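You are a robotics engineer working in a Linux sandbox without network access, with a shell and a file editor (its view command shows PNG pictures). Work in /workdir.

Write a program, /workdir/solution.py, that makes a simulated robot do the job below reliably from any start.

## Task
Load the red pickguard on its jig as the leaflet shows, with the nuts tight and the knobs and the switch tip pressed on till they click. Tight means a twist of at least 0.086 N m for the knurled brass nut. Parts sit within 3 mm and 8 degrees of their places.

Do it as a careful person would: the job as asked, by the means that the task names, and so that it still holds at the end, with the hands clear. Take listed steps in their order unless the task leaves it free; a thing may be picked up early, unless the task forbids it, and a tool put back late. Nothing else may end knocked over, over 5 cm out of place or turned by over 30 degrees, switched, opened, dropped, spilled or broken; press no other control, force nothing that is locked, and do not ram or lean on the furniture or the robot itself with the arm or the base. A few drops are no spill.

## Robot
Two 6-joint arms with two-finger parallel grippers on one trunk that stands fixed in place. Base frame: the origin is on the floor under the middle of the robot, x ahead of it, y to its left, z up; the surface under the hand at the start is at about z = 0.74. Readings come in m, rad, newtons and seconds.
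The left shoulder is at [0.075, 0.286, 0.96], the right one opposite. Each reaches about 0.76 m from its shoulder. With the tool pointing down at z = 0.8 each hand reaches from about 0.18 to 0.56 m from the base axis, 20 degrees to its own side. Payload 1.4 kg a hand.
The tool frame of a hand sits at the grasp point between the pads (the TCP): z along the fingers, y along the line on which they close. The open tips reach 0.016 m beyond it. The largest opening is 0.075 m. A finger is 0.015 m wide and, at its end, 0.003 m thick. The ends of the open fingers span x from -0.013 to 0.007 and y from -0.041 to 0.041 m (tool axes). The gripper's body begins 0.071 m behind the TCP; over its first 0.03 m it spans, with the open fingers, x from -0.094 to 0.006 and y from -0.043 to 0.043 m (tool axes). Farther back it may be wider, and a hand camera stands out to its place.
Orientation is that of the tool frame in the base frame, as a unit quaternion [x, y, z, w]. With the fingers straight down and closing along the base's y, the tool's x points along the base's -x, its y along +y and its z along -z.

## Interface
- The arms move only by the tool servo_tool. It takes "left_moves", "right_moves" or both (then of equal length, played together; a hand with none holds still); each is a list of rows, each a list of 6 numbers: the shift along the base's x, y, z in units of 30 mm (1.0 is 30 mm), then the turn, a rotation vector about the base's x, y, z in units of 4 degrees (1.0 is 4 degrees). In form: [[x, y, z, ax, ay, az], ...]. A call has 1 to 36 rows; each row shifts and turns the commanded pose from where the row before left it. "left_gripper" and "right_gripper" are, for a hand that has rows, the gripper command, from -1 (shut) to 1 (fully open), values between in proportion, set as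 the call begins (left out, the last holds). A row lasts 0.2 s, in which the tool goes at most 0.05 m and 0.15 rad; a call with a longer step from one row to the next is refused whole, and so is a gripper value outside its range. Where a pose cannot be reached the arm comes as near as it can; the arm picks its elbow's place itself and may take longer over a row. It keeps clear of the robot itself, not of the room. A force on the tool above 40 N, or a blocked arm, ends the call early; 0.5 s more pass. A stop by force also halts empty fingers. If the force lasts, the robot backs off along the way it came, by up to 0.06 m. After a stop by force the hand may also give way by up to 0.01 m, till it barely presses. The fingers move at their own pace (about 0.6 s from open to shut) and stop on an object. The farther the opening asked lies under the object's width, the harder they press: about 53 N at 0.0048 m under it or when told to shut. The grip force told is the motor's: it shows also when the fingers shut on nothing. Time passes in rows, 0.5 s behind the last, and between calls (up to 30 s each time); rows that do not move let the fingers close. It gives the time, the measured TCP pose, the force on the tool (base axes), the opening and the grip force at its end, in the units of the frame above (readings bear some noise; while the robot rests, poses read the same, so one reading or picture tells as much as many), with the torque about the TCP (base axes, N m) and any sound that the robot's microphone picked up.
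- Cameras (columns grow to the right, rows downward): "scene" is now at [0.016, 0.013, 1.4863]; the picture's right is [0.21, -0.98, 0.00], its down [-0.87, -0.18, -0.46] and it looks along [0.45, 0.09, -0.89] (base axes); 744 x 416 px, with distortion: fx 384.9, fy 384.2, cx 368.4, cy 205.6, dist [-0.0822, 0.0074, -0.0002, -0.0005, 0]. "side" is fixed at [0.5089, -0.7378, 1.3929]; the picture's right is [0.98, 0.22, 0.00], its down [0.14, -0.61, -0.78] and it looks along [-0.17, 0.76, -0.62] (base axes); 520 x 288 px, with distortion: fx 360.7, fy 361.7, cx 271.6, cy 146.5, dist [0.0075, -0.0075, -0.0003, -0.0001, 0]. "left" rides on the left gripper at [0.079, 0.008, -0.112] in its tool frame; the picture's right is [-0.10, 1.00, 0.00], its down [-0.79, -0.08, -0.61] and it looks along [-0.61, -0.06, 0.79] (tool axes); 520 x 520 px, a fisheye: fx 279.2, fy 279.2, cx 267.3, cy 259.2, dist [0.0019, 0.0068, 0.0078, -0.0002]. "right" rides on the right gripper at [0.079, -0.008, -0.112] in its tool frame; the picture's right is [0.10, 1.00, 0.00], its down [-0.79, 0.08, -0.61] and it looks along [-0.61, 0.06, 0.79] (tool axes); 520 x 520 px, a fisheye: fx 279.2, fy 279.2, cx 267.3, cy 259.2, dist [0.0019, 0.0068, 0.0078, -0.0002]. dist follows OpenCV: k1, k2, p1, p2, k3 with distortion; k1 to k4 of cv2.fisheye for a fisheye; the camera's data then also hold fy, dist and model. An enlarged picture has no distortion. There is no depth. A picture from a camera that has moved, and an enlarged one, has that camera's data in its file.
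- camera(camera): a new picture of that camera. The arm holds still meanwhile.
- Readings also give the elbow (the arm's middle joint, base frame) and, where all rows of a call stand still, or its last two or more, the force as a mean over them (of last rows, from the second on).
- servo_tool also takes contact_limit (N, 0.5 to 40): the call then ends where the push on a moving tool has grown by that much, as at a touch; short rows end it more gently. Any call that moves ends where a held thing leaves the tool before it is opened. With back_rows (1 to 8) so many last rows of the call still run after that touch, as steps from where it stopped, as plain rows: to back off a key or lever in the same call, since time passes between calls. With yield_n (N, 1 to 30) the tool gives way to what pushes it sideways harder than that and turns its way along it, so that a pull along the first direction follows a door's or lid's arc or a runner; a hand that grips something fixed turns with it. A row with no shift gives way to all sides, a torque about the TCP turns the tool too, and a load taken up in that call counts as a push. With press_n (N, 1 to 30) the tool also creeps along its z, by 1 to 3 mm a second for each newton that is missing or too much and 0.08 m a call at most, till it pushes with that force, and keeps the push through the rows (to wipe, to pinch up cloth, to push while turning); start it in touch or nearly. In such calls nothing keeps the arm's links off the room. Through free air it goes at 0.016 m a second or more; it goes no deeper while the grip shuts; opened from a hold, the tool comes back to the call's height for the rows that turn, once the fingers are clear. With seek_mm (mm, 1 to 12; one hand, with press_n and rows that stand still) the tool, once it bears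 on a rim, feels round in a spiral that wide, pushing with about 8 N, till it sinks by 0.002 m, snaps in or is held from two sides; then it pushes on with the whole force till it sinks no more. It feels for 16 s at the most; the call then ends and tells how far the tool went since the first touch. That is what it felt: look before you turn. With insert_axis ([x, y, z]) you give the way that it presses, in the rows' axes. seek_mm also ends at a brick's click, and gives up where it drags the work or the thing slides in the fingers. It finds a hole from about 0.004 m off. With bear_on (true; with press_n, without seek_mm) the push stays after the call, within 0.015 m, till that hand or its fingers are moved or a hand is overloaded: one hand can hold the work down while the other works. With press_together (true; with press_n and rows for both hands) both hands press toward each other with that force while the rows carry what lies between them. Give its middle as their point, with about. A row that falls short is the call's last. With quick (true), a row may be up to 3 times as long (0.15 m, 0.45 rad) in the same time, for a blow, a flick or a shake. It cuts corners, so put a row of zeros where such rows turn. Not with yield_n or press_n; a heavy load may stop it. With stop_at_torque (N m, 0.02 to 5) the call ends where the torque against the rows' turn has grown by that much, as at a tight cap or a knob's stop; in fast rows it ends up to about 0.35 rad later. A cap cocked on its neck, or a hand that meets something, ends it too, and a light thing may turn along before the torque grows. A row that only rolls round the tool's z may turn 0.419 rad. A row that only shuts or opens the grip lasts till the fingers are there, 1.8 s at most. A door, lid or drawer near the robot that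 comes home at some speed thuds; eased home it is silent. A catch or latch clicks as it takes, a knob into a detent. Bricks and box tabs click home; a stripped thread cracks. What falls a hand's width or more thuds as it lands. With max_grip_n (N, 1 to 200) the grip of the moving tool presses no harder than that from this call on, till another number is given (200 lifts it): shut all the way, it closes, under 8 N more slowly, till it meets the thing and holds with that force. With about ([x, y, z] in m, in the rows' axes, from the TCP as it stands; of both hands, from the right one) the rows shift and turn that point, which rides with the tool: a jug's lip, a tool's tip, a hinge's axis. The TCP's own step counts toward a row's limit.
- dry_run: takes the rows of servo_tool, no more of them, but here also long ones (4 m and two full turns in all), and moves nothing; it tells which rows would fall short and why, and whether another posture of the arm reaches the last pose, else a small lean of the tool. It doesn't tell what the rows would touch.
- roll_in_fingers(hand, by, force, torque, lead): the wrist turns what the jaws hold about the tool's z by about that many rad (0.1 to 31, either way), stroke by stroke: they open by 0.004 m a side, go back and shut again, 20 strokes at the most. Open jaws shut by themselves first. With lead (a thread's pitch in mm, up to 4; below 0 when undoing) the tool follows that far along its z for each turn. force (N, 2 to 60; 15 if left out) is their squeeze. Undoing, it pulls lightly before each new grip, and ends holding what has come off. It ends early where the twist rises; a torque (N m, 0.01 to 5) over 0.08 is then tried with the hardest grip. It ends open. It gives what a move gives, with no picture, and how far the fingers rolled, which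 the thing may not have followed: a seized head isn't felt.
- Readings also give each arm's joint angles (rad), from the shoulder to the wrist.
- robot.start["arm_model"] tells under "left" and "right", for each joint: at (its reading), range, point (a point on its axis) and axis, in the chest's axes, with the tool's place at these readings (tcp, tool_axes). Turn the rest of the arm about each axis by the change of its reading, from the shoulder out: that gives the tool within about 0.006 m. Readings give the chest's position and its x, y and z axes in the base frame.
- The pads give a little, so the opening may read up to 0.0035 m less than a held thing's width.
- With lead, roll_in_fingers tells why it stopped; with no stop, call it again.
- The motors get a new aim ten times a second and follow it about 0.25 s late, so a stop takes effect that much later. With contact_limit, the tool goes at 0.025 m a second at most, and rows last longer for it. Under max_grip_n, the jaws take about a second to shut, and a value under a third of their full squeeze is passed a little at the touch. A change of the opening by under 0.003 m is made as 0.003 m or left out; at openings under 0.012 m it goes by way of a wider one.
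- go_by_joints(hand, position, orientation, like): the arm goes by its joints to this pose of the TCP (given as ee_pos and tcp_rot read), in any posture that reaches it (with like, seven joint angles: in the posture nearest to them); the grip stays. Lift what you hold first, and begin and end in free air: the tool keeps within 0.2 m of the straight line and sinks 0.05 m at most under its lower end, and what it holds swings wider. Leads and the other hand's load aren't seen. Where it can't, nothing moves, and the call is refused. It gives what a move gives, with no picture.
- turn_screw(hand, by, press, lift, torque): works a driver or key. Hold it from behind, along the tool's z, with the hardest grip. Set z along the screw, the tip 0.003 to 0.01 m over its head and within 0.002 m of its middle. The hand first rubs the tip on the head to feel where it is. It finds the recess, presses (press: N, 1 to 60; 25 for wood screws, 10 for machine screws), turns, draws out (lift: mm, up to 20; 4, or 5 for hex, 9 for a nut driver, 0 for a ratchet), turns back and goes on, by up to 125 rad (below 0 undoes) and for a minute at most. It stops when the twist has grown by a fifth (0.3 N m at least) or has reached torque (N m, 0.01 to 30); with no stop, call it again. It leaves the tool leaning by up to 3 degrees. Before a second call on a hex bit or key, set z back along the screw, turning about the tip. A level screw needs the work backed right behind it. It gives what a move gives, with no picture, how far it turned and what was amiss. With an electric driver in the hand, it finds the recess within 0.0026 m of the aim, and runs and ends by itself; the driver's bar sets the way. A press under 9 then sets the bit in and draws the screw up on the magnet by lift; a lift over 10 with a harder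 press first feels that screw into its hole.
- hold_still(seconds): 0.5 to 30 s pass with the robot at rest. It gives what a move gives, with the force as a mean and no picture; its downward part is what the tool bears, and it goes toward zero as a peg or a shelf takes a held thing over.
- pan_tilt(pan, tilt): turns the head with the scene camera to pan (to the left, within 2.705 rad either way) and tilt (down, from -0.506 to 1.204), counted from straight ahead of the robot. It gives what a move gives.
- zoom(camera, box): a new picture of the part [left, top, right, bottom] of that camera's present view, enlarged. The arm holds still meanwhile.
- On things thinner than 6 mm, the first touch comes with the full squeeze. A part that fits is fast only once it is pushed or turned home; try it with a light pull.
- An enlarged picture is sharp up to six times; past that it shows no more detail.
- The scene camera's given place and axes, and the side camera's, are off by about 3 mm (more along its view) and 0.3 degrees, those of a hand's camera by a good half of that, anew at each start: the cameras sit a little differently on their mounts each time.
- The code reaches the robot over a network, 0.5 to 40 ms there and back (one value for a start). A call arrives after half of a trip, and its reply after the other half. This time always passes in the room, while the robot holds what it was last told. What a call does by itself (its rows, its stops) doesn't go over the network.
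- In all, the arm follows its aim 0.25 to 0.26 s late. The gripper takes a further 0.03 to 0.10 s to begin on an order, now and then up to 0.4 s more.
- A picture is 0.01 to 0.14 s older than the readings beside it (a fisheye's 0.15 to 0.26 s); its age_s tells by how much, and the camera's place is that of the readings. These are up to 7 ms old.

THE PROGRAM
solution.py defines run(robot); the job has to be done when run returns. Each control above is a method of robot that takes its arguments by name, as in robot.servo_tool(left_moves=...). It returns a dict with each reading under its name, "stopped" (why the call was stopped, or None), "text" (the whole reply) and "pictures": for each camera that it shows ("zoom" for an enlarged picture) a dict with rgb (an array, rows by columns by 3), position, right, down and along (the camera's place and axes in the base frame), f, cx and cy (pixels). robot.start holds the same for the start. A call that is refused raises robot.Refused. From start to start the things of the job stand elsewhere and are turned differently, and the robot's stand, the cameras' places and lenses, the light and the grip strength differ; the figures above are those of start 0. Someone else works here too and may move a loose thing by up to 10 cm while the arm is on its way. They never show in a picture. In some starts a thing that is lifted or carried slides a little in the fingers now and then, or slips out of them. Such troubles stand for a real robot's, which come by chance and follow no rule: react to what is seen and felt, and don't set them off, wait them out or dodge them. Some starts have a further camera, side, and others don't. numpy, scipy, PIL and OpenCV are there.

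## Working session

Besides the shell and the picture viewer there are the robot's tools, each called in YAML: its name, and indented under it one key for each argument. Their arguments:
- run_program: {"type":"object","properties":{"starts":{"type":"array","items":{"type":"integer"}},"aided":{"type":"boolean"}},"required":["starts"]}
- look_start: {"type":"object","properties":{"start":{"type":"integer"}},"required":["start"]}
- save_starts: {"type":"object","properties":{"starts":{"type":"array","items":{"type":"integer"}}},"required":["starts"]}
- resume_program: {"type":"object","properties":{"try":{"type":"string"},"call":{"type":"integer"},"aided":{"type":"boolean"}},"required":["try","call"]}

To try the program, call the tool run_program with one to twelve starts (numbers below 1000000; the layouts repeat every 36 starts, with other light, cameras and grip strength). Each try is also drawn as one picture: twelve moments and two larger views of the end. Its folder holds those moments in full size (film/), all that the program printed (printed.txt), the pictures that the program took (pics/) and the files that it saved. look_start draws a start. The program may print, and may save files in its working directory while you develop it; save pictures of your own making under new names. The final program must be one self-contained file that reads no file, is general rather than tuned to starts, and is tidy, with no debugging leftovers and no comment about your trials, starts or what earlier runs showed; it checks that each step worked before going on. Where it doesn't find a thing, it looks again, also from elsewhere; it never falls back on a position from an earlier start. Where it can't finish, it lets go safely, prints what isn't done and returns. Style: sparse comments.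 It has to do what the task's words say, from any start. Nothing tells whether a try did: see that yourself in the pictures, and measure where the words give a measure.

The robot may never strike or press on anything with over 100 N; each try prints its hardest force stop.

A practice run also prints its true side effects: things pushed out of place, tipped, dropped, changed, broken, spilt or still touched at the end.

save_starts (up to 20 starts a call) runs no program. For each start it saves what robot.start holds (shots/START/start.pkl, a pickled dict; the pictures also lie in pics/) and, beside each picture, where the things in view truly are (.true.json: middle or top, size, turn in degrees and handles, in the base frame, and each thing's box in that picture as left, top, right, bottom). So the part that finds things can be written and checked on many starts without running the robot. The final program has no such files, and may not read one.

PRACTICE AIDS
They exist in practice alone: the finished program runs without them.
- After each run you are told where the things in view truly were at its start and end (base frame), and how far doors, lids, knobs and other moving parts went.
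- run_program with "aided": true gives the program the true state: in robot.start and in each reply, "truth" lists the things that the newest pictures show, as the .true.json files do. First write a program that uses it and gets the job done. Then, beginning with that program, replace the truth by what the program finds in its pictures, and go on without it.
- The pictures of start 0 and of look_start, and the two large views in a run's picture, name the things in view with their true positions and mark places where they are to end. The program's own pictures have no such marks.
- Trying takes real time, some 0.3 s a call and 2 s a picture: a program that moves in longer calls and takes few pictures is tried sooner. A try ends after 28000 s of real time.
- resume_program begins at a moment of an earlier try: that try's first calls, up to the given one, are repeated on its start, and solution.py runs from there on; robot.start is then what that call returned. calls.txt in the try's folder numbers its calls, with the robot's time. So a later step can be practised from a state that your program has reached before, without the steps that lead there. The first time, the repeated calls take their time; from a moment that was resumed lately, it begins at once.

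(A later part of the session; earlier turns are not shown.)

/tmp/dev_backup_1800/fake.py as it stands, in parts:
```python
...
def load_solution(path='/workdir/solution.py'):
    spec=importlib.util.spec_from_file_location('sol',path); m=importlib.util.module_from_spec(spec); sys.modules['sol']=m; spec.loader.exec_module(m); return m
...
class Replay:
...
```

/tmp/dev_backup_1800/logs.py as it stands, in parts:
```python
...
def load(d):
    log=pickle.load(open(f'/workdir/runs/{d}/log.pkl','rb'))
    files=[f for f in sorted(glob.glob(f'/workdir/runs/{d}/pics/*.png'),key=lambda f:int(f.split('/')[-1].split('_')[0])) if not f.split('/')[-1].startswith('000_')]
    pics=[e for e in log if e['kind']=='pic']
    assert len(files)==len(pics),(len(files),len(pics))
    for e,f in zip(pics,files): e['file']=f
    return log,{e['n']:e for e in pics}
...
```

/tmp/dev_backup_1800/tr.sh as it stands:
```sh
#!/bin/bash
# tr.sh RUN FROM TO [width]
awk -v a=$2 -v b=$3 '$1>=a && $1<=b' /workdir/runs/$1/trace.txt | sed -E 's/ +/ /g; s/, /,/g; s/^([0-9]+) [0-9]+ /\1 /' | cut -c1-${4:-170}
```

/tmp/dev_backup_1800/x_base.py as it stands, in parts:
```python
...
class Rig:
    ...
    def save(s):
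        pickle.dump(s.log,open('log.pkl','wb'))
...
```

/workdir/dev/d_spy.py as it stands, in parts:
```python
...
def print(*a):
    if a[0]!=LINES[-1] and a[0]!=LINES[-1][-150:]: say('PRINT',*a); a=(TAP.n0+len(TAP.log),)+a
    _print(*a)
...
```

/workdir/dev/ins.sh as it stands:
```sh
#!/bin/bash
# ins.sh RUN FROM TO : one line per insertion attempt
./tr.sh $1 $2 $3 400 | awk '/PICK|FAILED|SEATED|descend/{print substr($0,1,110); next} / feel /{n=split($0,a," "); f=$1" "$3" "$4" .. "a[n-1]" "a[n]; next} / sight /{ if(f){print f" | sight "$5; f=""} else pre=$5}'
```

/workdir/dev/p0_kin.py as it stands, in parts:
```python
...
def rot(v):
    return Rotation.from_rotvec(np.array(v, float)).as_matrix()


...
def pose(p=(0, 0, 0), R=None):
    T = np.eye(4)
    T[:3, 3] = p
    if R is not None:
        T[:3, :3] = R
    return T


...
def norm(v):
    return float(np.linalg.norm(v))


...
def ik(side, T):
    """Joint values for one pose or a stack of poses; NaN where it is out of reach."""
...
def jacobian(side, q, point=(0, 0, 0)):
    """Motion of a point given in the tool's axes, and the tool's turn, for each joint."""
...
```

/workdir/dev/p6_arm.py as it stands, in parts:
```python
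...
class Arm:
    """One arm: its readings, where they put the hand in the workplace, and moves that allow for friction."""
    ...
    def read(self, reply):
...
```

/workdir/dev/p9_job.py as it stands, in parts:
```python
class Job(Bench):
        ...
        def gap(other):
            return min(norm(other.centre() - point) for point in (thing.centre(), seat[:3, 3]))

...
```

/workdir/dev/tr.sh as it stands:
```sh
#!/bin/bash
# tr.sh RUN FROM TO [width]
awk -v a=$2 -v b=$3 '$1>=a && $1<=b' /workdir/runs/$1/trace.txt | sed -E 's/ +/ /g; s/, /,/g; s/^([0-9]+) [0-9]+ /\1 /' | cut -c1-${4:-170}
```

```bash
cd /workdir/dev; cat fake.py | head -60; cat d_log.py | head -70
```

```text
# kinematic stand-in that only checks that the code runs (pictures come from a logged run or are blank)
import pickle,sys,glob,cv2,numpy as np,importlib.util
def load_solution(path='/workdir/solution.py'):
    spec=importlib.util.spec_from_file_location('sol',path); m=importlib.util.module_from_spec(spec); sys.modules['sol']=m; spec.loader.exec_module(m); return m
class Diverged(BaseException): pass
class Replay:
    fake=True
    class Refused(Exception): pass
    def __init__(s,run):
        s.d=pickle.load(open(f'/workdir/runs/{run}/log.pkl','rb')); s.start=s.d['start']; s.i=0
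        s.files=[f for f in sorted(glob.glob(f'/workdir/runs/{run}/pics/*.png'),key=lambda f:int(f.split('/')[-1].split('_')[0])) if not f.split('/')[-1].startswith('000_')]
        s.pic={}; k=0
        n=sum(len(r['pictures']) for _,_,r in s.d['log']); k=len(s.files)-n
        for i,(name,kw,r) in enumerate(s.d['log']):
            for c in r['pictures']: s.pic[i+1]=s.files[k]; k+=1
    def __getattr__(s,name):
        def call(**kw):
            if s.i>=len(s.d['log']) or s.d['log'][s.i][0]!=name: raise Diverged(f'call {s.i+1}: {name}')
            r=dict(s.d['log'][s.i][2]); s.i+=1
            r['pictures']={c:dict(p,rgb=cv2.imread(s.pic[s.i])[:,:,::-1]) for c,p in r['pictures'].items()}
            return r
        return call
def sheet(run,calls,cols=4,size=460,out='/workdir/pics/a.png',marks=True):
    from mont import mont
    R=Replay(run); ims=[]
    for c in calls:
        c=min(R.pic,key=lambda k:abs(k-c-0.1)); im=cv2.imread(R.pic[c]); k=size/im.shape[1]; im=cv2.resize(im,None,fx=k,fy=k,interpolation=cv2.INTER_AREA if k<1 else cv2.INTER_CUBIC)
        for j,(n,who,uv) in enumerate([m for m in R.d['marks'] if m[0]==c and marks]):
            for u in (uv+0.5)*k-0.5:
                if abs(u).max()<3000: cv2.circle(im,(int(u[0]*16),int(u[1]*16)),11,[(0,255,0),(255,0,255),(0,0,255),(255,255,0)][j%4],-1,cv2.LINE_AA,4)
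        cv2.putText(im,str(c),(4,22),0,0.7,(0,255,255),2); ims.append(im)
    mont(ims,min(cols,len(ims)),out)
if __name__=='__main__':
    if sys.argv[1]=='replay':
        m=load_solution(); m.run(Replay(sys.argv[2])); open('/workdir/pics/trace.txt','w').write('\n'.join(m.LINES)+'\n')
    else: sheet(sys.argv[1],[int(x) for x in sys.argv[4:]],int(sys.argv[2]),int(sys.argv[3]))


# ---- development harness ----
import pickle, time, traceback, functools, os
np.set_printoptions(precision=1, suppress=True, linewidth=220)
class Tap:
    def __init__(s, robot):
        s._r = robot; s.start = robot.start; s.Refused = robot.Refused; s.log = []; s.t = 0; s.truth = robot.start.get('truth'); s.n0 = 0
    def __getattr__(s, name):
        def call(**kw):
            r = getattr(s._r, name)(**kw); s.t = r.get('time', s.t); s.truth = r.get('truth') or s.truth
            d = {k: v for k, v in r.items() if k not in ('pictures', 'truth')}
            d['pictures'] = {c: {k: v for k, v in p.items() if k != 'rgb'} for c, p in r.get('pictures', {}).items()}
            s.log.append((name, kw, d))
            odd = [l for l in r.get('text', '').split('\n') if not l.startswith(('left_', 'right_', 'time', 'chest', 'head', 'left joints', 'right joints', 'stops so far'))]
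            if odd and name not in ('zoom', 'camera', 'dry_run'): say('!', name, ' | '.join(odd)[:330])
            return r
        return call
TAP = None; LINES = []; MARKS = []; SAVED = {}
def say(*a):
    LINES.append('%d %.0f ' % (TAP.n0 + len(TAP.log), TAP.t) + ' '.join(str(x) for x in a))
def mm(v): return (np.asarray(v) * 1000).round(1).tolist()
def dd(A, B): d = np.r_[B[:3, 3] - A[:3, 3], rotvec(B[:3, :3] @ A[:3, :3].T)]; return '%s %s' % (mm(d[:3]), np.degrees(d[3:]).round(1).tolist())
_fit_pose = fit_pose
def fit_pose(views, edges, start, prior, *a, **k):
    f = _fit_pose(views, edges, start, prior, *a, **k)
    import sys; who = sys._getframe(1).f_code.co_name
    if who == 'fit_thing': who = sys._getframe(2).f_code.co_name
    if who in ('<listcomp>', '<genexpr>'): who = sys._getframe(3).f_code.co_name
    if who not in QUIET:
        say('   fit', who, 'sup %.2f n %d' % (f.support, f.count), dd(prior, f.pose))
        for v in views:
            if getattr(v, 'call', None): MARKS.append((v.call, who, v.project(apply(f.pose, edges(v, f.pose)[:, :3])).astype(np.float32)))
    return f
QUIET = {'rate'}
_init = View.__init__
def _vinit(s, data):
    _init(s, data); s.call = len(TAP.log) if TAP and list(data.get('along')) != [0, 0, -1] else None
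View.__init__ = _vinit
def spy(cls, name, text):
    f = getattr(cls, name)
    @functools.wraps(f)
    def g(s, *a, **k):
        n = len(TAP.log); r = f(s, *a, **k); say('  ', name, '(%d)' % (len(TAP.log) - n), text(s, r, *a, **k)); return r
    setattr(cls, name, g)
def snapshot(job):
    st = dict(job.__dict__); st.pop('robot'); st.pop('ground', None); st['wide'] = copy(job.wide); st['wide'].rgb = None; [st['wide'].__dict__.pop(k, 0) for k in ('tones', 'maps')]
    class P(pickle.Pickler):
        def persistent_id(s, o):
            if isinstance(o, Tap): return ('tap',)
            if isinstance(o, View): return ('view', dict(o.__dict__))
            if isinstance(o, Kind): return ('kind', o.name)
            if isinstance(o, Shape): return ('shape', [k.name for k in KINDS if k.shape is o][0])
            if isinstance(o, Arm) and not s.inner: return ('arm', o.side, {k: v for k, v in o.__dict__.items() if k not in ('robot', 'reply')})
            if isinstance(o, Thing): return ('thing', id(o), o.kind.name, {k: v for k, v in o.__dict__.items() if k not in ('kind', 'shape')})
    import io; b = io.BytesIO(); p = P(b); p.inner = False; st['ground'] = cv2.imencode('.png', np.clip((job.ground - 0.7) * 1e4, 0, 60000).astype(np.uint16))[1]; p.dump(st); SAVED[TAP.n0 + len(TAP.log)] = b.getvalue()
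def restore(job, blob):
    import io; seen = {}
    class U(pickle.Unpickler):
        def persistent_load(s, p):
            K = {k.name: k for k in KINDS}
            if p[0] == 'tap': return TAP
            if p[0] == 'view': v = View.__new__(View); v.__dict__.update(p[1]); return v
            if p[0] == 'kind': return K[p[1]]
            if p[0] == 'shape': return K[p[1]].shape
            if p[0] == 'arm':
                if p[1] not in seen: a = seen[p[1]] = Arm(TAP, p[1]); a.__dict__.update(p[2])
                return seen[p[1]]
            if p[1] not in seen: t = seen[p[1]] = Thing(K[p[2]], None); t.__dict__.update(p[3])
            return seen[p[1]]
```

```bash
cd /workdir/dev; cat > jt.py <<'E'
# jt.py RUN side FROM TO : joint aims and readings, call by call (mrad)
from fake import *
m=load_solution()
def joints_log(run,side):
    R=Replay(run); a=m.Arm(R,side); aim=a.aim.copy(); out={}
    for i,(name,kw,r) in enumerate(R.d['log']):
        if name=='go_by_joints' and kw['hand']==side: aim=m.pose(kw['position'],m.Rotation.from_quat(kw['orientation']).as_matrix())
        rows=kw.get(side+'_moves')
        if rows:
            for row in rows:
                aim=m.pose(aim[:3,3]+np.array(row[:3])*0.03,m.rot(np.array(row[3:])*np.radians(4))@aim[:3,:3])
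        if side+'_ee_pos' in r:
            a.read(r); out[i+1]=(name,len(rows or []),m.ik(side,aim),a.q.copy(),r[side+'_ft_force'],r[side+'_moment'],r[side+'_width'])
    return out
if __name__=='__main__':
    L=joints_log(sys.argv[1],sys.argv[2]); a,b=int(sys.argv[3]),int(sys.argv[4]); q0=L[min(k for k in L if k>=a)][3]; print(q0.round(2))
    for k in L:
        if a<=k<=b: n,rows,aim,q,F,M,w=L[k]; print(k,rows,'aim',((aim-q0)*1e3).round(0).astype(int)[:6],'q',((q-q0)*1e3).round(0).astype(int),'gap',((aim-q)*1e3).round(0).astype(int),F)
E
python jt.py 036_start51 right 614 629; python jt.py 036_start51 right 693 700
```

```text
[0.6 1.2 0.7 1.4 0.2 2. ]
614 4 aim [  0  16 -12   0  -1  11] q [0 0 0 0 0 0] gap [  0  16 -12   0  -1  11] [-1.9, -1.0, 0.5]
615 1 aim [  0 -19  -8 -28   0   3] q [  0  -6   4 -27   2  -1] gap [  0 -13 -13  -1  -1   3] [-0.2, -0.8, -0.2]
616 1 aim [ 0 -6 -8 -9  0  3] q [ -2 -14  25 -32   2   1] gap [  1   9 -33  22  -2   2] [-0.7, -0.3, -0.2]
617 1 aim [  0 -33  -8 -30   0   3] q [ -3 -27  -2 -31   2   1] gap [ 3 -6 -7  1 -1  2] [-1.2, -1.1, 0.3]
618 1 aim [ 0 12 -8 -4  0  3] q [ -4   5 -19   3   4   1] gap [ 4  7 10 -8 -3  1] [-2.6, -1.4, 0.4]
619 1 aim [ 0  5 -8  3 -5  3] q [ -2   6 -24  12   0   1] gap [ 2 -1 15 -9 -5  2] [-1.4, -0.5, 0.0]
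620 1 aim [ 0 25 -8  4  0  3] q [ -2   8 -16   4   2   1] gap [ 2 17  8  0 -2  2] [2.4, 1.5, 3.9]
621 1 aim [ 0 25 -8  4  0  3] q [ -2   8 -15   4   2   1] gap [ 2 17  7  0 -1  2] [1.0, -0.1, 3.1]
623 1 aim [  0 -11  -8  -2 -11   3] q [ -1   4 -16   7  -3   0] gap [  1 -15   8 -10  -7   2] [0.3, -0.4, -0.2]
624 1 aim [  0   4  -8  -4 -12   3] q [ -1  -3   6 -12  -4   1] gap [  1   7 -14   8  -9   2] [-1.4, -1.0, 0.2]
625 1 aim [  0 -23  -8 -18 -14   3] q [  0 -14  13 -24  -6  -1] gap [  0  -9 -21   5  -8   3] [0.4, 0.0, -0.8]
626 1 aim [  0   6  -8 -23  -5   3] q [  0 -12  18 -38  -3  -1] gap [  0  18 -26  15  -2   3] [-2.2, -1.2, -0.1]
627 1 aim [  0 -12  -8 -20  -5   3] q [ -2 -20  25 -41  -4  -1] gap [  2   8 -34  21  -2   4] [1.9, 0.7, 0.2]
628 1 aim [  0   0  -8 -24 -12   3] q [  2 -19  18 -35  -7  -2] gap [ -2  19 -26  11  -4   5] [-1.8, -1.5, -0.1]
629 1 aim [  0   0  -8 -24 -12   3] q [  0 -19  16 -32  -9  -2] gap [  0  19 -25   8  -3   5] [0.7, 0.5, 2.0]
[0.6 1.2 0.6 1.4 0.2 2. ]
694 1 aim [  2 -15  17 -12  -5  -2] q [0 0 0 0 0 0] gap [  2 -15  17 -12  -5  -2] [3.1, 1.7, -0.6]
695 1 aim [ 2 20 17 -6  1 -2] q [ 1  3 19 -6  1  2] gap [ 1 17 -2  1 -1 -4] [-0.3, -0.2, 3.5]
696 1 aim [  2 -20  17 -18   1  -2] q [  3 -12  39 -21  -1   0] gap [ -1  -7 -23   3   1  -2] [-0.5, -0.1, -0.3]
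697 1 aim [  2 -31  17 -32  -9  -2] q [  3 -28  36 -36  -8  -3] gap [ -1  -3 -20   4  -1   0] [-0.9, -1.3, -0.6]
698 1 aim [  2   2  17 -22   3  -2] q [  3 -25  61 -48   2  -2] gap [ -1  26 -44  26   1   0] [-0.8, -1.0, -0.4]
699 1 aim [  2 -25  17 -47  -7  -2] q [  2 -33  55 -66  -6  -2] gap [ -1   8 -39  19  -1   0] [2.9, 2.0, -1.1]
700 1 aim [  2 -25  17 -47  -7  -2] q [  2 -39  54 -47 -12  -2] gap [  0  13 -37   0   5   0] [1.1, 0.9, 1.3]
```

```bash
cd /workdir/dev; sed -n 1,142p p0_kin.py | grep -n -A6 "JOINT_LOW\|def joint_margin" | head -50; cat > t40.py <<'E'
from jt import *
import glob
rows=[]
for run in sorted(glob.glob('/workdir/runs/036_start*')):
    run=run.split('/')[-1]
    for side in ('left','right'):
        L=joints_log(run,side); ks=sorted(L)
        for a,b in zip(ks,ks[1:]):
            if L[b][1]==1 and b==a+1 and abs(L[b][2][2]-L[a][2][2])<1e-4 and np.abs(L[b][2]-L[a][2]).max()>0.002:
                rows.append((L[b][3][2],L[b][3][2]-L[a][3][2],L[b][3][4],L[b][3][3],np.abs(L[b][2]-L[a][2]).max()))
rows=np.array(rows); np.save('/tmp/el.npy',rows)
for lo in np.arange(0.4,2.6,0.1):
    s=(rows[:,0]>=lo)&(rows[:,0]<lo+0.1)
    if s.sum()>5: print('%.1f n %d rms %.1f p90 %.1f max %.0f'%(lo,s.sum(),1e3*np.sqrt((rows[s,1]**2).mean()),1e3*np.percentile(abs(rows[s,1]),90),1e3*abs(rows[s,1]).max()))
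E
python t40.py
```

```text
77:JOINT_LOW = np.array([-2.55, -1.535, 0.035, -1.535, -1.535, -2.059])
78-JOINT_HIGH = np.array([2.55, 2.059, 3.054, 1.535, 1.535, 2.059])
79-UPPER, FORE, FORE_BEND = 0.264, np.hypot(0.245, 0.06), np.arctan2(0.06, 0.245)
80-WRIST_DROP, WRIST_IN_TOOL = 0.074, np.array([-0.044, 0.0, -0.1663])
81-ARM_ROOT = {"left": np.array([0.06, 0.3, 0.96]), "right": np.array([0.06, -0.3, 0.96])}
82-
83-
--
120:def joint_margin(q):
121-    """Distance to the nearest joint stop or to the stretched elbow; -1 where out of reach."""
122:    m = np.minimum(q - JOINT_LOW, JOINT_HIGH - q).min(-1)
123-    return np.nan_to_num(np.minimum(m, 0.5 * (q[..., 2] - FORE_BEND - 0.2)), nan=-1.0)
124-
125-
126-def jacobian(side, q, point=(0, 0, 0)):
127-    """Motion of a point given in the tool's axes, and the tool's turn, for each joint."""
128-    (shoulder, elbow, knuckle, wrist), T = arm_points(side, q)
0.6 n 344 rms 11.8 p90 20.6 max 37
0.7 n 221 rms 7.6 p90 12.6 max 28
0.8 n 623 rms 6.7 p90 11.9 max 28
0.9 n 1035 rms 5.5 p90 9.6 max 25
1.0 n 1148 rms 3.8 p90 6.4 max 17
1.1 n 311 rms 3.4 p90 5.9 max 16
1.2 n 386 rms 3.3 p90 5.2 max 22
1.3 n 801 rms 2.7 p90 4.8 max 20
1.4 n 225 rms 2.3 p90 4.1 max 12
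1.5 n 387 rms 2.4 p90 4.1 max 10
1.6 n 498 rms 2.0 p90 3.0 max 12
1.7 n 321 rms 1.8 p90 2.8 max 11
1.8 n 121 rms 2.1 p90 3.4 max 10
1.9 n 329 rms 1.4 p90 2.3 max 7
2.0 n 73 rms 1.6 p90 1.5 max 7
2.1 n 59 rms 1.0 p90 1.6 max 4
2.2 n 11 rms 2.9 p90 2.9 max 8
2.4 n 12 rms 3.1 p90 3.8 max 10
2.5 n 12 rms 1.1 p90 0.9 max 3
```

```bash
cd /workdir/dev; cat > t41.py <<'E'
from jt import *
run,side,a,b=sys.argv[1],sys.argv[2],int(sys.argv[3]),int(sys.argv[4])
L=joints_log(run,side); prev=None
for k in L:
    if a<=k<=b:
        n,rows,aim,q,F,M,w=L[k]; J=m.jacobian(side,q); tau=J.T@np.r_[F,M]
        true=q-tau/m.STIFFNESS
        e=J@(true-aim)
        if prev is not None: print(k,rows,'daim',((aim-prev)*1e3).round(0).astype(int)[1:5],'true-aim',((true-aim)*1e3).round(0).astype(int)[1:5],'pos',(e[:3]*1e3).round(1),'rot',(e[3:]*1e3).round(0))
        prev=aim
E
python t41.py 036_start51 right 613 629;  python t41.py 036_start51 right 693 700; python t41.py 036_start38 right 294 314
```

```text
614 4 daim [   1  117 -100   -1] true-aim [-18   7 -55  -5] pos [12.8  7.3  6.9] rot [ 35. -57.  -2.]
615 1 daim [-35   4 -28   1] true-aim [ 11  10 -13   9] pos [-2.8  2.  -8.1] rot [ 2. 11.  2.]
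616 1 daim [13  0 18  0] true-aim [-12  30 -41   1] pos [ 3.9  1.5 -1.9] rot [ 14. -18.  -2.]
617 1 daim [-27   0 -21   0] true-aim [  5   2 -41   7] pos [ 6.9  6.1 -2.6] rot [ 27. -25.   9.]
618 1 daim [45  0 26  0] true-aim [-11 -18 -63  -2] pos [20.  10.3  9.6] rot [ 54. -77.   5.]
619 1 daim [-7  0  7 -6] true-aim [ -2 -20 -27  -1] pos [11.3  5.3  5.7] rot [ 28. -41.   1.]
620 1 daim [21  0  1  6] true-aim [13 14 71  7] pos [-19.5 -13.3  -9.4] rot [-54.  85. -15.]
621 1 daim [0 0 0 0] true-aim [ 4  5 22 15] pos [-8.4 -1.5 -3.2] rot [-7. 35. -5.]
623 1 daim [-36   0  -6 -11] true-aim [13 -9  7 18] pos [-3.8  2.3 -4.6] rot [ 7. 20.  1.]
624 1 daim [15  0 -1 -1] true-aim [ -9   9 -48   7] pos [8.4 7.4 2.1] rot [ 35. -36.   5.]
625 1 daim [-27   0 -15  -1] true-aim [ 5 20  4 13] pos [-7.5 -1.7 -7.4] rot [-7. 31. -6.]
626 1 daim [29  0 -5  9] true-aim [-23  18 -74  -1] pos [14.6  9.6  7.2] rot [ 47. -66.   6.]
627 1 daim [-18   0   3   0] true-aim [-3 41 31 14] pos [-16.7  -8.3  -9.3] rot [-31.  66. -11.]
628 1 daim [11  0 -4 -7] true-aim [-24  18 -66   7] pos [10.6 11.7  7.3] rot [ 49. -54.   8.]
629 1 daim [0 0 0 0] true-aim [-5 34 13  1] pos [-9.4 -6.3 -6.2] rot [-25.  35.  -5.]
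695 1 daim [36  0  6  6] true-aim [ 5 13 -3 -2] pos [-2.3 -2.4 -5.4] rot [-9. 11.  3.]
696 1 daim [-40   0 -12   0] true-aim [  5  21 -11  -8] pos [-1.8 -3.4 -7.5] rot [-15.   7.   1.]
697 1 daim [-12   0 -14  -9] true-aim [ -3  13 -38   6] pos [ 3.4  6.5 -1.9] rot [ 21. -19.   8.]
698 1 daim [33  0 10 12] true-aim [-31  39 -57   5] pos [5.9 7.5 5.7] rot [ 34. -38.   8.]
699 1 daim [-27   0 -26 -10] true-aim [-8 46 65 -3] pos [-21.8 -16.1  -8.5] rot [-65.  84. -12.]
700 1 daim [0 0 0 0] true-aim [-4 45 27 -7] pos [-13.4 -11.5  -9.7] rot [-45.  52.  -5.]
296 1 daim [  0   0 -13  -2] true-aim [ 5 -5 56 21] pos [-12.   -5.3  -6.6] rot [-31.  50.  15.]
297 1 daim [15  0 17  6] true-aim [11 12 12  5] pos [ -6.5  -4.2 -12.5] rot [-25.  25.   7.]
298 1 daim [-15   0  -7   0] true-aim [ 8  1 38  9] pos [-7.7 -6.3 -9.4] rot [-31.  41.   1.]
299 1 daim [  0   0 -11   0] true-aim [ -3 -11 -39  13] pos [ 1.8 12.  10.4] rot [ 46. -24.  13.]
300 1 daim [ 0  0 12  0] true-aim [ 9  3 -1  2] pos [-0.9 -1.9 -6.6] rot [-7. 12. -3.]
301 1 daim [ 0  0 -1  0] true-aim [ 9  2 -7 -2] pos [ 1.1 -1.5 -5.8] rot [-4.  4. -6.]
302 1 daim [0 0 2 0] true-aim [  3  -6 -39  13] pos [2.6 9.1 5.3] rot [ 38. -19.  11.]
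303 1 daim [21  0 -1 -4] true-aim [ -8   0 -11  -5] pos [4.3 1.3 5.8] rot [ 11. -18.  -2.]
304 1 daim [ 4  0  0 -3] true-aim [-14 -15 -44   7] pos [ 9.3 12.  19.6] rot [ 58. -50.  11.]
305 1 daim [2 0 7 1] true-aim [-14 -11 -35  12] pos [ 6.4 10.2 17. ] rot [ 51. -33.   8.]
306 1 daim [3 0 2 9] true-aim [10 12 34 -2] pos [ -8.9  -7.7 -14.4] rot [-43.  35.   3.]
307 1 daim [-1  0  0  0] true-aim [ 1  7 27  8] pos [-9.  -3.  -6.3] rot [-23.  28.  11.]
308 1 daim [0 0 3 0] true-aim [-3  5 21  7] pos [-6.3 -2.1 -2.4] rot [-14.  22.   5.]
309 1 daim [0 0 3 0] true-aim [11 15 50 -5] pos [ -9.3 -12.9 -18.3] rot [-60.  50.  -8.]
310 1 daim [0 0 2 0] true-aim [18 22 68  8] pos [-17.5 -15.2 -26.7] rot [-78.  76.   8.]
311 1 daim [0 0 2 0] true-aim [ 6 13 36 -2] pos [ -6.7  -9.3 -12.7] rot [-44.  29.   4.]
312 1 daim [ 1  0  4 -5] true-aim [-12 -14 -57  -5] pos [14.3 11.  18.7] rot [ 60. -62.  -1.]
313 1 daim [ -1   0 -23  -3] true-aim [ -7 -10  -5   2] pos [4.  2.9 8.6] rot [ 17. -17.   4.]
314 1 daim [4 0 8 0] true-aim [-16  -4 -76 -23] pos [21.1  9.1 19.5] rot [ 59. -87. -12.]
```

```bash
cd /workdir/dev; cat > t42.py <<'E'
from jt import *
import glob,pickle
out=[]
for run in sorted(glob.glob('/workdir/runs/036_start*')):
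    run=run.split('/')[-1]
    for side in ('left','right'):
        L=joints_log(run,side); out.append((run,side,L))
pickle.dump(out,open('/tmp/L.pkl','wb'))
E
python t42.py; cat > t43.py <<'E'
import pickle,numpy as np
np.set_printoptions(precision=2,suppress=True,linewidth=200)
D=pickle.load(open('/tmp/L.pkl','rb')); X=[];Y=[];Q=[]
for run,side,L in D:
    for b in L:
        if all(b-i in L and L[b-i][1]==1 for i in range(3)) and all(abs(L[b-i][2][2]-L[b-i-1][2][2])<1e-4 for i in range(2)):
            d=L[b][2]-L[b-1][2]; d1=L[b-1][2]-L[b-2][2]; gap=L[b-1][2]-L[b-1][3]
            X.append(np.r_[d[[1,3,4,5]],d1[[1,3]],gap[1:4],1e-3]); Y.append(L[b][3][2]-L[b-1][3][2]); Q.append(L[b][3][2])
X,Y,Q=map(np.array,(X,Y,Q))
for lo,hi in ((0.5,0.75),(0.75,0.95),(0.95,1.2),(1.2,1.6),(1.6,2.5)):
    s=(Q>lo)&(Q<hi); c=np.linalg.lstsq(X[s],Y[s],rcond=None)[0]; print(lo,s.sum(),c,'rms %.1f -> %.1f'%(1e3*Y[s].std(),1e3*(Y[s]-X[s]@c).std()))
E
python t43.py
```

```text
0.5 535 [-0.01  0.15  0.07 -0.21 -0.04  0.04 -0.01  0.14 -0.12  1.84] rms 10.0 -> 9.2
0.75 1494 [ 0.05  0.14 -0.    0.21 -0.04  0.02 -0.01  0.02 -0.03 -0.86] rms 5.5 -> 5.2
0.95 2232 [ 0.06  0.08  0.02 -0.03 -0.01  0.02 -0.03  0.04 -0.   -0.43] rms 3.4 -> 3.2
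1.2 2231 [ 0.01  0.06  0.   -0.03 -0.02 -0.   -0.01 -0.01 -0.   -0.19] rms 2.1 -> 2.1
1.6 1891 [ 0.01 -0.    0.   -0.03 -0.02 -0.01 -0.01 -0.   -0.01 -0.23] rms 1.4 -> 1.4
```

```bash
cd /workdir/dev; cat > t44.py <<'E'
from fake import *
m=load_solution()
np.set_printoptions(precision=2,suppress=True,linewidth=200)
D=pickle.load(open('/tmp/L.pkl','rb')); R=[]
for run,side,L in D:
    for b in L:
        if b-1 in L and L[b][1]>=1 and L[b][3][2]<1.0:
            n,rows,aim,q,F,M,w=L[b]; J=m.jacobian(side,q); tau=J.T@np.r_[F,M]; true=q-tau/m.STIFFNESS
            gain=m.UPPER*m.FORE*np.sin(q[2]-m.FORE_BEND)/np.sqrt(m.UPPER**2+m.FORE**2+2*m.UPPER*m.FORE*np.cos(q[2]-m.FORE_BEND))
            d=aim-L[b-1][2]; Jd=J@d
            R.append((q[2],true[2]-aim[2],gain,rows,np.linalg.norm(Jd[:3]),np.linalg.norm(Jd[3:]),q[2]-aim[2],int(run[-2:]),b))
R=np.array(R); np.save('/tmp/R.npy',R)
for lo in (0.55,0.65,0.75,0.85):
    for nm,t in (('1row',R[:,3]==1),('multi',R[:,3]>1)):
        s=(R[:,0]>lo)&(R[:,0]<lo+0.1)&t
        if s.sum()>9: print(lo,nm,s.sum(),'gain %.3f'%R[s,2].mean(),'true-aim mrad',np.percentile(R[s,1]*1e3,[2,10,25,50,75,90,98]),'q-aim',np.percentile(R[s,6]*1e3,[2,10,25,50,75,90,98]))
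E
python t44.py; python jt.py 036_start51 right 629 678 | cut -c1-110
```

```text
0.55 1row 125 gain 0.050 true-aim mrad [-33.71 -26.   -15.91  -3.97   4.91  13.16  20.7 ] q-aim [-33.82 -23.99 -16.9   -6.59   1.74  12.46  18.3 ]
0.55 multi 37 gain 0.047 true-aim mrad [-29.54 -11.95  -7.52   5.3   13.33  25.83  41.41] q-aim [-39.11 -19.53 -10.74   1.31  16.11  25.62  43.82]
0.65 1row 573 gain 0.058 true-aim mrad [-21.67 -10.26  -0.88  10.    21.2   29.3   41.44] q-aim [-21.27 -12.34  -3.39   6.29  15.6   24.8   39.71]
0.65 multi 76 gain 0.058 true-aim mrad [-55.65 -25.6  -11.48   3.65  15.    25.68  39.4 ] q-aim [-61.55 -31.28 -22.12  -3.78   9.36  25.74  34.82]
0.75 1row 421 gain 0.073 true-aim mrad [-45.41 -32.32 -14.78  -0.91  10.    19.26  29.65] q-aim [-53.72 -32.44 -18.23  -1.74   7.93  14.18  21.48]
0.75 multi 91 gain 0.073 true-aim mrad [-36.51 -25.46 -14.33  -3.01   8.04  16.42  23.28] q-aim [-49.33 -34.9  -19.29 -10.21   4.18  12.62  22.99]
0.85 1row 1396 gain 0.084 true-aim mrad [-41.98 -30.51 -17.34  -3.9    5.49  12.81  21.62] q-aim [-48.58 -35.07 -21.3   -5.77   3.18  10.35  18.97]
0.85 multi 222 gain 0.084 true-aim mrad [-40.14 -23.47  -9.1    1.64  10.47  17.01  27.67] q-aim [-44.36 -26.39 -14.8   -0.55   7.43  14.54  22.9 ]
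[0.6 1.2 0.7 1.3 0.2 2. ]
629 1 aim [  0  19 -25   8  -3   5] q [0 0 0 0 0 0] gap [  0  19 -25   8  -3   5] [0.7, 0.5, 2.0]
630 30 aim [  -30    49   -12    -4  -377 -3906] q [  -28    18   -26    -8  -382 -3906] gap [-2 31 15  4  5  
631 1 aim [  -28    18   -35     0  -382 -3904] q [  -28    18   -31    -2  -382 -3907] gap [-1  0 -4  2  1  3
632 1 aim [  -28    18   -35     0  -382 -3904] q [  -28    17   -31    -3  -382 -3906] gap [ 0  0 -4  2  1  3
633 30 aim [ -5  38 -44  38   2  15] q [ -5  28 -42  42   8   8] gap [ 0 10 -2 -4 -7  7] [-2.5, -1.3, 0.5]
634 1 aim [ -5  28 -50  39  -4  11] q [ -5  27 -54  47   7   7] gap [  0   2   4  -8 -11   4] [-1.7, -1.5, 0.0
635 1 aim [ -5  51 -50  45  -4  11] q [ -5  42 -60  57   2   8] gap [  0   9   9 -12  -7   3] [-2.8, -2.7, 0.4
636 1 aim [ -5  22 -50  48   3  11] q [ -6  40 -73  62   3   7] gap [  1 -18  23 -15  -1   4] [0.7, 0.8, 0.0]
637 1 aim [ -5  60 -50  56  15  11] q [ -4  48 -73  70  11   7] gap [ -1  13  22 -14   4   4] [-0.9, -1.8, 2.4
638 1 aim [ -5  29 -50  54  11  11] q [ -2  37 -52  55   9   7] gap [-3 -8  2 -1  2  4] [-0.1, -0.5, 0.6]
639 1 aim [ -5  18 -50  42  11  11] q [ -5  31 -49  44  11   6] gap [  0 -14  -1  -2   0   5] [0.7, -1.1, -0.9
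640 1 aim [ -5  18 -50  42  11  11] q [ -4  32 -49  44  11   6] gap [ -1 -14  -1  -1   0   5] [0.0, 0.1, -0.6]
642 1 aim [ -5  31 -50  43  -2  11] q [ -5  27 -36  38   8   7] gap [  0   5 -15   6 -10   4] [-1.9, -1.3, -1.
643 1 aim [ -5  31 -50  33  -4  11] q [ -5  26 -39  26   6   8] gap [  0   5 -12   8 -10   3] [1.3, 0.9, -0.8]
644 1 aim [ -5  31 -50  43  -4  11] q [ -6  27 -51  45   2   9] gap [ 1  5  0 -2 -6  2] [0.5, 0.3, 0.0]
645 1 aim [ -5  49 -50  46   2  11] q [ -5  42 -63  54   4   8] gap [ 0  7 12 -8 -1  3] [-2.1, -2.0, -0.7]
646 1 aim [ -5  24 -50  53   2  11] q [ -6  39 -59  56   5   8] gap [  1 -15   9  -3  -2   3] [3.0, 1.6, -0.3]
647 1 aim [ -5  39 -50  49   2  11] q [ -3  33 -49  47   4   7] gap [-2  5 -2  1 -1  4] [1.0, 0.6, -0.2]
648 1 aim [ -5  39 -50  49   2  11] q [ -4  38 -62  56   9  10] gap [-1  1 11 -7 -7  1] [-1.4, -0.9, 0.4]
649 30 aim [  -32    45     5   -18  -377 -3904] q [  -32    11    -2   -26  -381 -3899] gap [ 0 34  7  8  5 -
650 1 aim [  -32    11   -11   -18  -381 -3897] q [  -30    15   -18   -18  -384 -3901] gap [-2 -4  7 -1  3  5
651 1 aim [  -32    11   -11   -18  -381 -3897] q [  -30    16   -17   -15  -383 -3901] gap [-2 -5  7 -3  2  5
652 29 aim [ -7  33 -38  35   2  17] q [ -8  32 -47  37  11   9] gap [ 1  1  9 -2 -9  8] [3.2, 1.6, -0.4]
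653 1 aim [ -8  32 -55  50   1  11] q [ -7  30 -40  44   9   9] gap [ -1   2 -15   6  -8   2] [-1.0, -0.2, -0.
654 1 aim [ -8  11 -55  39   9  11] q [ -7  16 -51  38  11   9] gap [-1 -5 -5  1 -2  3] [2.5, 1.7, -0.2]
655 1 aim [ -8  49 -55  52   2  11] q [ -5  28 -39  50   9   5] gap [ -3  21 -16   2  -7   6] [-3.2, -1.5, -0.
656 1 aim [ -8  28 -55  38   9  11] q [ -5  26 -35  33   9   4] gap [ -3   1 -20   5   0   7] [3.3, 1.4, 0.6]
657 1 aim [ -8  28 -55  34   9  11] q [ -8  25 -47  31  10   5] gap [ 0  3 -8  2 -1  6] [2.9, 1.7, -0.6]
658 1 aim [ -8  47 -55  49   2  11] q [ -6  27 -34  36   5   4] gap [ -2  19 -21  13  -3   7] [0.3, 0.7, 0.6]
659 1 aim [ -8  47 -55  49   2  11] q [ -8  27 -34  31  13   9] gap [ -1  20 -22  17 -11   3] [0.0, 0.0, 0.0]
660 30 aim [  -32    46    10   -24  -377 -3904] q [  -30    10     3   -32  -382 -3894] gap [ -1  36   7   8 
661 1 aim [  -31    10    -5   -24  -382 -3892] q [  -30     8     3   -31  -384 -3894] gap [-1  2 -8  6  2  3
662 1 aim [  -31    10    -5   -24  -382 -3892] q [  -29     7     4   -30  -384 -3894] gap [-1  4 -9  6  2  2
663 29 aim [ -7  34 -38  35   2  17] q [ -7  21 -36  35  11   6] gap [ 0 13 -2  0 -9 11] [0.5, 0.4, 0.5]
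664 1 aim [ -7  43 -44  35  -3   9] q [ -5  37 -63  53   5   5] gap [ -2   6  19 -18  -8   3] [-0.2, -0.3, 0.6
665 1 aim [ -7  56 -44  53   5   9] q [ -6  33 -44  43   8   6] gap [-1 23  0  9 -2  2] [-2.2, -1.5, 0.0]
666 1 aim [ -7  13 -44  40   5   9] q [ -6  18 -21  38   7   5] gap [ -1  -5 -23   2  -2   3] [-1.7, -1.2, 0.0
667 1 aim [ -7  18 -44  24   5   9] q [ -8  15 -35  32   7   7] gap [ 1  3 -9 -8 -2  2] [-0.2, -0.3, -0.4]
668 1 aim [ -7  41 -44  39   5   9] q [ -7  18 -23  37   8   7] gap [  1  23 -21   3  -2   2] [-3.5, -1.9, -0.
669 1 aim [ -7  38 -44  27   5   9] q [ -4  31 -51  33   7   4] gap [-3  7  6 -7 -2  4] [1.6, 0.6, -0.2]
670 1 aim [ -7  38 -44  27   5   9] q [ -6  32 -42  30   7   5] gap [-1  6 -2 -3 -1  4] [0.0, 0.5, 0.8]
672 1 aim [ -7  10 -44  44  -5   9] q [ -5  26 -52  54   2   3] gap [ -2 -16   8 -10  -7   5] [1.8, -0.1, 0.2]
673 1 aim [ -7  46 -44  45  -6   9] q [ -8  30 -53  50   1   5] gap [ 1 15  9 -5 -8  4] [2.2, 1.0, 0.5]
674 1 aim [ -7  30 -44  45   2   9] q [ -8  33 -65  63   4   5] gap [  1  -3  20 -18  -2   4] [-2.8, -1.4, 0.0
675 1 aim [ -7  53 -44  52   2   9] q [ -7  45 -67  66   2   5] gap [  0   8  23 -14  -1   4] [-2.3, -1.7, 1.9
676 1 aim [ -7  22 -44  52   2   9] q [ -7  33 -51  60   4   5] gap [  0 -11   6  -8  -2   4] [-2.1, -0.6, -0.
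677 1 aim [ -7  12 -44  42   2   9] q [ -5  22 -57  53   3   4] gap [ -2  -9  13 -11  -2   5] [-2.9, -2.2, -0.
678 1 aim [ -7  12 -44  42   2   9] q [ -7  21 -68  59   3   4] gap [  0  -8  24 -17  -2   4] [-0.8, -1.0, 0.1
```

```bash
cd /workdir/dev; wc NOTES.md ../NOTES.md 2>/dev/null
```

```text
  22  499 3163 NOTES.md
  22  499 3163 total
```

```bash
cd /workdir/dev; cat > t45.py <<'E'
import pickle,numpy as np,re,collections
D=pickle.load(open('/tmp/L.pkl','rb')); LL={(r,s):L for r,s,L in D}
S=[];I=collections.defaultdict(list)
for run in sorted({r for r,_,_ in D}):
    side=None;kind=None;n=0
    for l in open(f'/workdir/runs/{run}/trace.txt'):
        w=l.split(); c=int(w[0]) if w and w[0].isdigit() else None
        if c is None or len(w)<3: continue
        if w[2]=='PICK': side='left' if ' left ' in l else 'right'; kind=w[3]; n=0
        if w[2]=='settle' and side and w[3]!='(0)':
            for s in (side,'left','right'):
                if c in LL[run,s] and LL[run,s][c][1]: q=LL[run,s][c][3]; S.append((q[2],float(w[5]),int(w[3][1:-1]))); break
        if w[2]=='feel' and c in LL[run,side]:
            n+=1; q=LL[run,side][c][3]; I[run,kind,side,round(q[2],1) if n==1 else last].append(w[3][0]); last=round(q[2],1) if n==1 else last
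S=np.array(S)
for lo in np.arange(0.5,2.2,0.15):
    s=(S[:,0]>=lo)&(S[:,0]<lo+0.15)
    if s.sum()>3: print('%.2f n %d err med %.1f p90 %.1f steps %.1f'%(lo,s.sum(),np.median(S[s,1]),np.percentile(S[s,1],90),S[s,2].mean()))
for kind in ('coil','cover','pot','switch','nut','knob'):
    print(kind,' '.join('%s%s:%s'%(k[3],k[2][0],''.join(v)) for k,v in sorted(I.items(),key=lambda kv:kv[0][3]) if k[1]==kind))
E
python t45.py
```

```text
0.50 n 18 err med 1.1 p90 3.1 steps 4.9
0.65 n 64 err med 0.7 p90 2.1 steps 4.8
0.80 n 187 err med 0.6 p90 2.1 steps 5.1
0.95 n 238 err med 0.6 p90 1.9 steps 4.9
1.10 n 100 err med 0.5 p90 1.1 steps 4.2
1.25 n 196 err med 0.5 p90 1.3 steps 4.3
1.40 n 120 err med 0.5 p90 0.9 steps 3.7
1.55 n 164 err med 0.5 p90 1.2 steps 4.1
1.70 n 238 err med 0.6 p90 0.9 steps 3.4
1.85 n 103 err med 0.4 p90 1.1 steps 4.2
2.00 n 26 err med 0.5 p90 0.8 steps 3.3
2.15 n 10 err med 0.5 p90 1.7 steps 3.8
coil 0.8r:T 0.9r:T 0.9r:T 0.9l:T 0.9r:TT 0.9l:TFT 1.0r:T 1.0l:T 1.0r:T 1.0r:T 1.0r:T 1.1r:T 1.1l:T 1.2l:T 1.2l:T 1.2l:T 1.2l:T 1.3l:T 1.4r:T 1.5l:T 1.5l:T 1.7l:T 1.8l:T 1.8l:T 1.8l:T 1.9l:T 1.9l:T 2.0l:T 2.1l:FFT
cover 0.7r:FFFFFFFTFFFFFFFFFFFF 0.7r:T 0.7r:T 0.8r:FFFFFFFTFTFFFFFFFFFF 0.8r:TT 0.9r:T 0.9l:T 0.9l:T 0.9r:T 0.9l:T 1.0r:FFFFFFFFFF 1.0r:T 1.0l:T 1.1r:FFFFFFFFFF 1.1l:T 1.1l:T 1.2r:T 1.2r:T 1.2l:T 1.3l:T 1.3r:T 1.4l:T 1.4l:T 1.5l:T 1.5l:T 1.5l:T 1.6l:FT 1.6l:T 1.7l:T 1.8r:T 1.9l:T 2.0l:T
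pot 0.9r:T 0.9l:T 0.9l:TFTFTFFFTFFFFFFFFFFF 0.9r:T 1.0l:T 1.0l:FT 1.0l:TFTFTFFTTF 1.1r:T 1.1r:T 1.1l:TTTFTFTFTFFTFTTFTFFF 1.4r:TT 1.4r:TT 1.4r:T 1.4r:T 1.4l:T 1.5r:T 1.5r:T 1.5l:T 1.6r:T 1.6l:FT 1.7l:T 1.7l:T 1.8l:T 1.8r:T 1.8l:T 1.9l:T 1.9r:TFTFTFFTTFT 2.0l:FFFFT 2.1l:FFFFT
switch 0.9l:TFTTTFTFFT 0.9r:FT 0.9l:T 0.9l:T 0.9l:FTFT 0.9l:TTFFFFTFFTF 1.0l:FFFTFFFFFF 1.0l:TFFT 1.0l:FFFFFFFFFFFFFFFFFFFFTFTFT 1.1l:FFFFFFFFFF 1.1l:T 1.2l:T 1.2l:TFFTTFTFTF 1.3l:FFFFFFFTFFFFFFFTFFFFFFFFFFFFFF 1.3l:TFFFFFFFFFF 1.4l:FFFFFT 1.4l:T 1.5l:FFFFFFFTFF 1.6l:FFFFFFFFFF 1.7l:FFFFFFFFFF
nut 0.9r:TF 0.9r:TF 0.9r:TF 1.0r:TF 1.0r:TF 1.1r:TF 1.1r:TF 1.1r:TF 1.2l:TF 1.3l:TF 1.3l:TF 1.4r:TF 1.4r:TF 1.4r:TF 1.4r:TF 1.4r:TF 1.6l:TF 1.6r:TF 1.6l:TF 1.7r:TF 1.7l:TF
knob 0.8r:T 0.9r:TFTT 0.9r:TT 1.1r:T 1.1r:T 1.2r:T 1.2r:T 1.3l:T 1.4r:TT 1.4r:T 1.4l:T 1.5r:T 1.5l:FFFFT 1.5r:TT 1.6r:FFT 1.7r:T 1.7l:T 2.0l:T
```

```bash
cd /workdir/dev; ./ins.sh 036_start52 300 1260 | grep -v descend | cut -c1-120 | head -60; ./ins.sh 036_start48 280 640 | grep -v descend | cut -c1-120
```

```text
302 check_seated (1) SEATED cover [0.5,-0.2,0.0] [0.0,0.0,-0.6]
302 PICK cover right [526.5,-282.2,740.0] w 18.4 lean 42 final
341 True 0.1,0.3,0.3 .. -0.7,-0.5,-2.3 [0.4,0.5,0.1] | sight [-0.3,-0.7,-14.9]
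347 check_seated (1) SEATED cover [-0.2,-0.4,-0.0] [-0.0,-0.0,0.4]
347 PICK cover right [631.7,-230.4,740.0] w 18.4 lean 22 final
377 True -0.8,-0.8,-2.6 .. -0.8,-0.8,-2.6 [-0.1,-0.4,0.1] | sight [-0.3,-2.2,-14.1]
383 check_seated (1) SEATED cover [-0.1,-0.4,-0.0] [-0.0,0.0,-0.1]
383 PICK pot left [282.7,104.1,740.0] w 9.5 lean -0 final
400 True -1.0,0.7,-2.7 .. -1.0,0.7,-2.7 [0.7,-0.0,-0.2] | sight [-1.0,0.1,-2.5]
427 False -1.0,0.3,-0.9 .. -0.2,0.1,-1.5 [0.1,0.7,0.0] | sight [0.1,-0.0,-3.0]
444 True -0.1,-0.3,-1.0 .. -0.4,-0.3,-2.1 [-0.0,-0.1,0.3] | sight [-0.3,0.0,-2.6]
466 False 1.1,-0.8,2.5 .. 0.7,-0.4,2.1 [0.0,-0.2,-0.0] | sight [2.6,-0.8,1.1]
483 True -0.4,0.1,-0.7 .. -0.1,-0.0,-2.1 [0.1,0.5,0.0] | sight [-1.0,0.0,-2.2]
502 False -0.7,0.6,-0.4 .. -0.6,0.2,-0.9 [0.3,0.5,-0.0] | sight [-0.7,0.3,-2.4]
527 False 1.2,-0.5,1.4 .. 0.4,-0.2,0.9 [0.1,-0.2,-0.2] | sight [2.2,-0.1,1.6]
540 True 0.7,-0.1,-0.0 .. -0.8,0.8,-3.5 [0.2,0.2,-0.3] | sight [-0.7,0.7,-2.4]
560 True 0.1,-0.1,-2.1 .. 0.1,-0.1,-2.1 [-0.0,0.5,0.1] | sight [-1.2,0.0,-2.1]
584 False 0.7,-0.3,1.5 .. 0.0,0.1,-0.9 [0.3,0.4,-0.2] | sight [-0.3,0.1,-1.9]
586 FAILED Failed('the pot does not go into its place')
606 PICK pot left [280.3,346.5,738.3] w 9.5 lean -0 final
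632 True -0.0,0.2,-1.9 .. 0.2,0.1,-2.6 [0.1,-0.3,-0.3] | sight [0.1,-0.1,-2.5]
658 False 1.0,-0.3,1.8 .. 0.9,-0.2,1.7 [-0.4,-0.1,-0.3] | sight [2.2,-1.0,0.6]
674 True 0.3,-0.1,0.5 .. -1.2,0.6,-2.2 [-0.1,0.1,-0.1] | sight [-0.7,0.8,-2.7]
705 False 0.9,-0.8,1.9 .. 0.6,-0.5,1.8 [-0.5,-0.3,-0.0] | sight [2.3,-1.7,0.6]
729 True -0.3,0.6,1.4 .. 0.5,0.0,-2.3 [0.1,-0.1,-0.3] | sight [-0.1,0.4,-2.6]
756 False 1.6,-0.9,2.3 .. 1.2,-0.7,2.2 [-0.2,-0.5,-0.2] | sight [1.8,-1.2,0.6]
787 False 2.2,-1.1,1.7 .. 1.1,-0.5,0.4 [0.0,-0.7,-0.3] | sight [2.8,-1.2,0.7]
812 False 1.1,-0.8,0.1 .. 0.3,-0.4,-0.7 [-0.0,0.1,0.0] | sight [1.4,-0.6,0.9]
837 True 0.4,0.0,0.8 .. -0.4,0.5,-2.3 [0.4,0.4,-0.2] | sight [-1.0,0.8,-2.3]
868 False 1.9,-1.5,3.4 .. 1.2,-0.9,2.5 [-0.0,0.1,0.2] | sight [1.0,-1.1,1.1]
870 FAILED Failed('the pot does not go into its place')
890 PICK pot left [278.9,347.3,738.4] w 9.5 lean -0 final
928 False -1.0,0.8,1.0 .. -1.0,0.9,0.6 [1.2,1.3,-0.3] | sight [-1.1,1.2,1.1]
959 False -1.2,0.7,-0.2 .. -1.2,1.3,-1.4 [0.4,1.0,-0.1] | sight [-1.2,1.6,0.5]
990 False -1.8,1.9,0.4 .. -1.9,1.8,0.1 [0.1,1.1,-0.1] | sight [-1.2,1.3,0.3]
1021 False -1.6,1.4,1.0 .. -1.7,1.3,-0.3 [-0.3,0.6,0.2] | sight [-1.0,1.1,0.1]
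1052 False -0.9,0.6,0.1 .. -1.0,0.8,-0.5 [0.4,0.7,0.2] | sight [-1.0,0.9,0.2]
1083 False -0.8,0.7,1.0 .. -0.9,0.6,-0.5 [0.3,0.6,0.2] | sight [-0.9,0.8,0.2]
1114 False -1.9,1.8,-0.2 .. -1.9,1.4,-0.3 [0.1,0.5,-0.2] | sight [-0.8,0.7,-0.1]
1145 False -1.8,1.7,1.2 .. -1.8,1.8,-0.2 [0.1,0.4,0.1] | sight [-0.9,0.8,0.2]
1176 False -0.0,-0.0,0.1 .. -0.5,0.3,-0.5 [0.3,0.8,0.0] | sight [-0.7,0.7,-0.2]
1207 False 0.2,-0.1,0.7 .. -0.2,0.2,0.2 [0.3,0.6,-0.1] | sight [-0.8,0.8,0.1]
1209 FAILED Failed('the pot does not go into its place')
1229 PICK pot left [279.0,346.3,738.5] w 9.5 lean 22 final
298 True 0.0,0.1,0.2 .. -0.9,-0.5,-2.6 [-0.3,0.2,-0.1] | sight [0.1,0.1,-7.4]
304 check_seated (1) SEATED pot [0.3,-0.1,0.0] [0.0,0.0,-0.8]
304 PICK pot right [414.2,-244.4,740.0] w 9.5 lean -0 final
331 True -0.1,-0.4,-0.5 .. -0.5,-0.7,-2.2 [-0.8,0.7,-0.3] | sight [-0.5,-0.3,-2.4]
362 False -0.9,-0.2,-0.4 .. -0.9,0.3,-0.5 [-1.0,0.9,-0.0] | sight [-0.4,-0.4,-2.4]
377 True -0.7,-0.2,-2.2 .. -0.7,-0.2,-2.2 [-1.1,0.5,-0.0] | sight [-0.4,-0.5,-2.3]
408 False 1.1,0.8,2.7 .. 0.9,1.0,2.5 [-0.1,0.5,-0.3] | sight [2.1,-0.5,1.1]
424 True -0.7,-1.0,-2.2 .. -0.7,-1.0,-2.2 [-0.6,0.6,-0.4] | sight [-0.7,-0.2,-1.8]
448 False -0.4,0.1,-0.5 .. -0.4,-0.0,-0.7 [-0.5,1.1,0.0] | sight [-0.8,0.4,-1.9]
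471 False 0.3,0.5,1.5 .. -0.1,0.3,0.4 [-1.1,0.2,-0.1] | sight [1.2,-0.6,1.4]
489 True -0.8,-0.6,-1.4 .. -0.7,-0.6,-2.7 [-1.0,1.0,-0.1] | sight [-0.3,-0.9,-1.6]
513 True -0.1,-0.4,-1.1 .. -0.5,-0.2,-2.2 [-0.7,1.3,-0.0] | sight [-0.9,1.1,-1.6]
544 False 1.2,1.1,2.7 .. 1.3,1.2,2.7 [-0.1,0.8,-0.4] | sight [1.4,1.7,1.7]
546 FAILED Failed('the pot does not go into its place')
565 PICK pot right [322.0,-143.6,738.4] w 9.5 lean -0 final
582 True -0.6,-0.4,-1.7 .. -1.0,-0.8,-3.3 [-0.9,0.6,0.0] | sight [-0.8,-0.4,-3.4]
588 check_seated (1) SEATED pot [-0.5,0.1,-0.0] [-0.0,-0.0,0.9]
588 PICK switch left [231.0,259.5,740.0] w 12.0 lean -0 final
620 True 0.3,-0.3,-0.6 .. -0.8,0.8,-5.2 [-0.2,2.0,0.2] | sight [-0.8,0.1,-23.5]
626 check_seated (1) SEATED switch [-0.0,0.2,0.0] [-0.0,0.0,-0.1]
626 PICK pickguard left [417.3,268.9,760.9] w 25.5 lean -0 final
```

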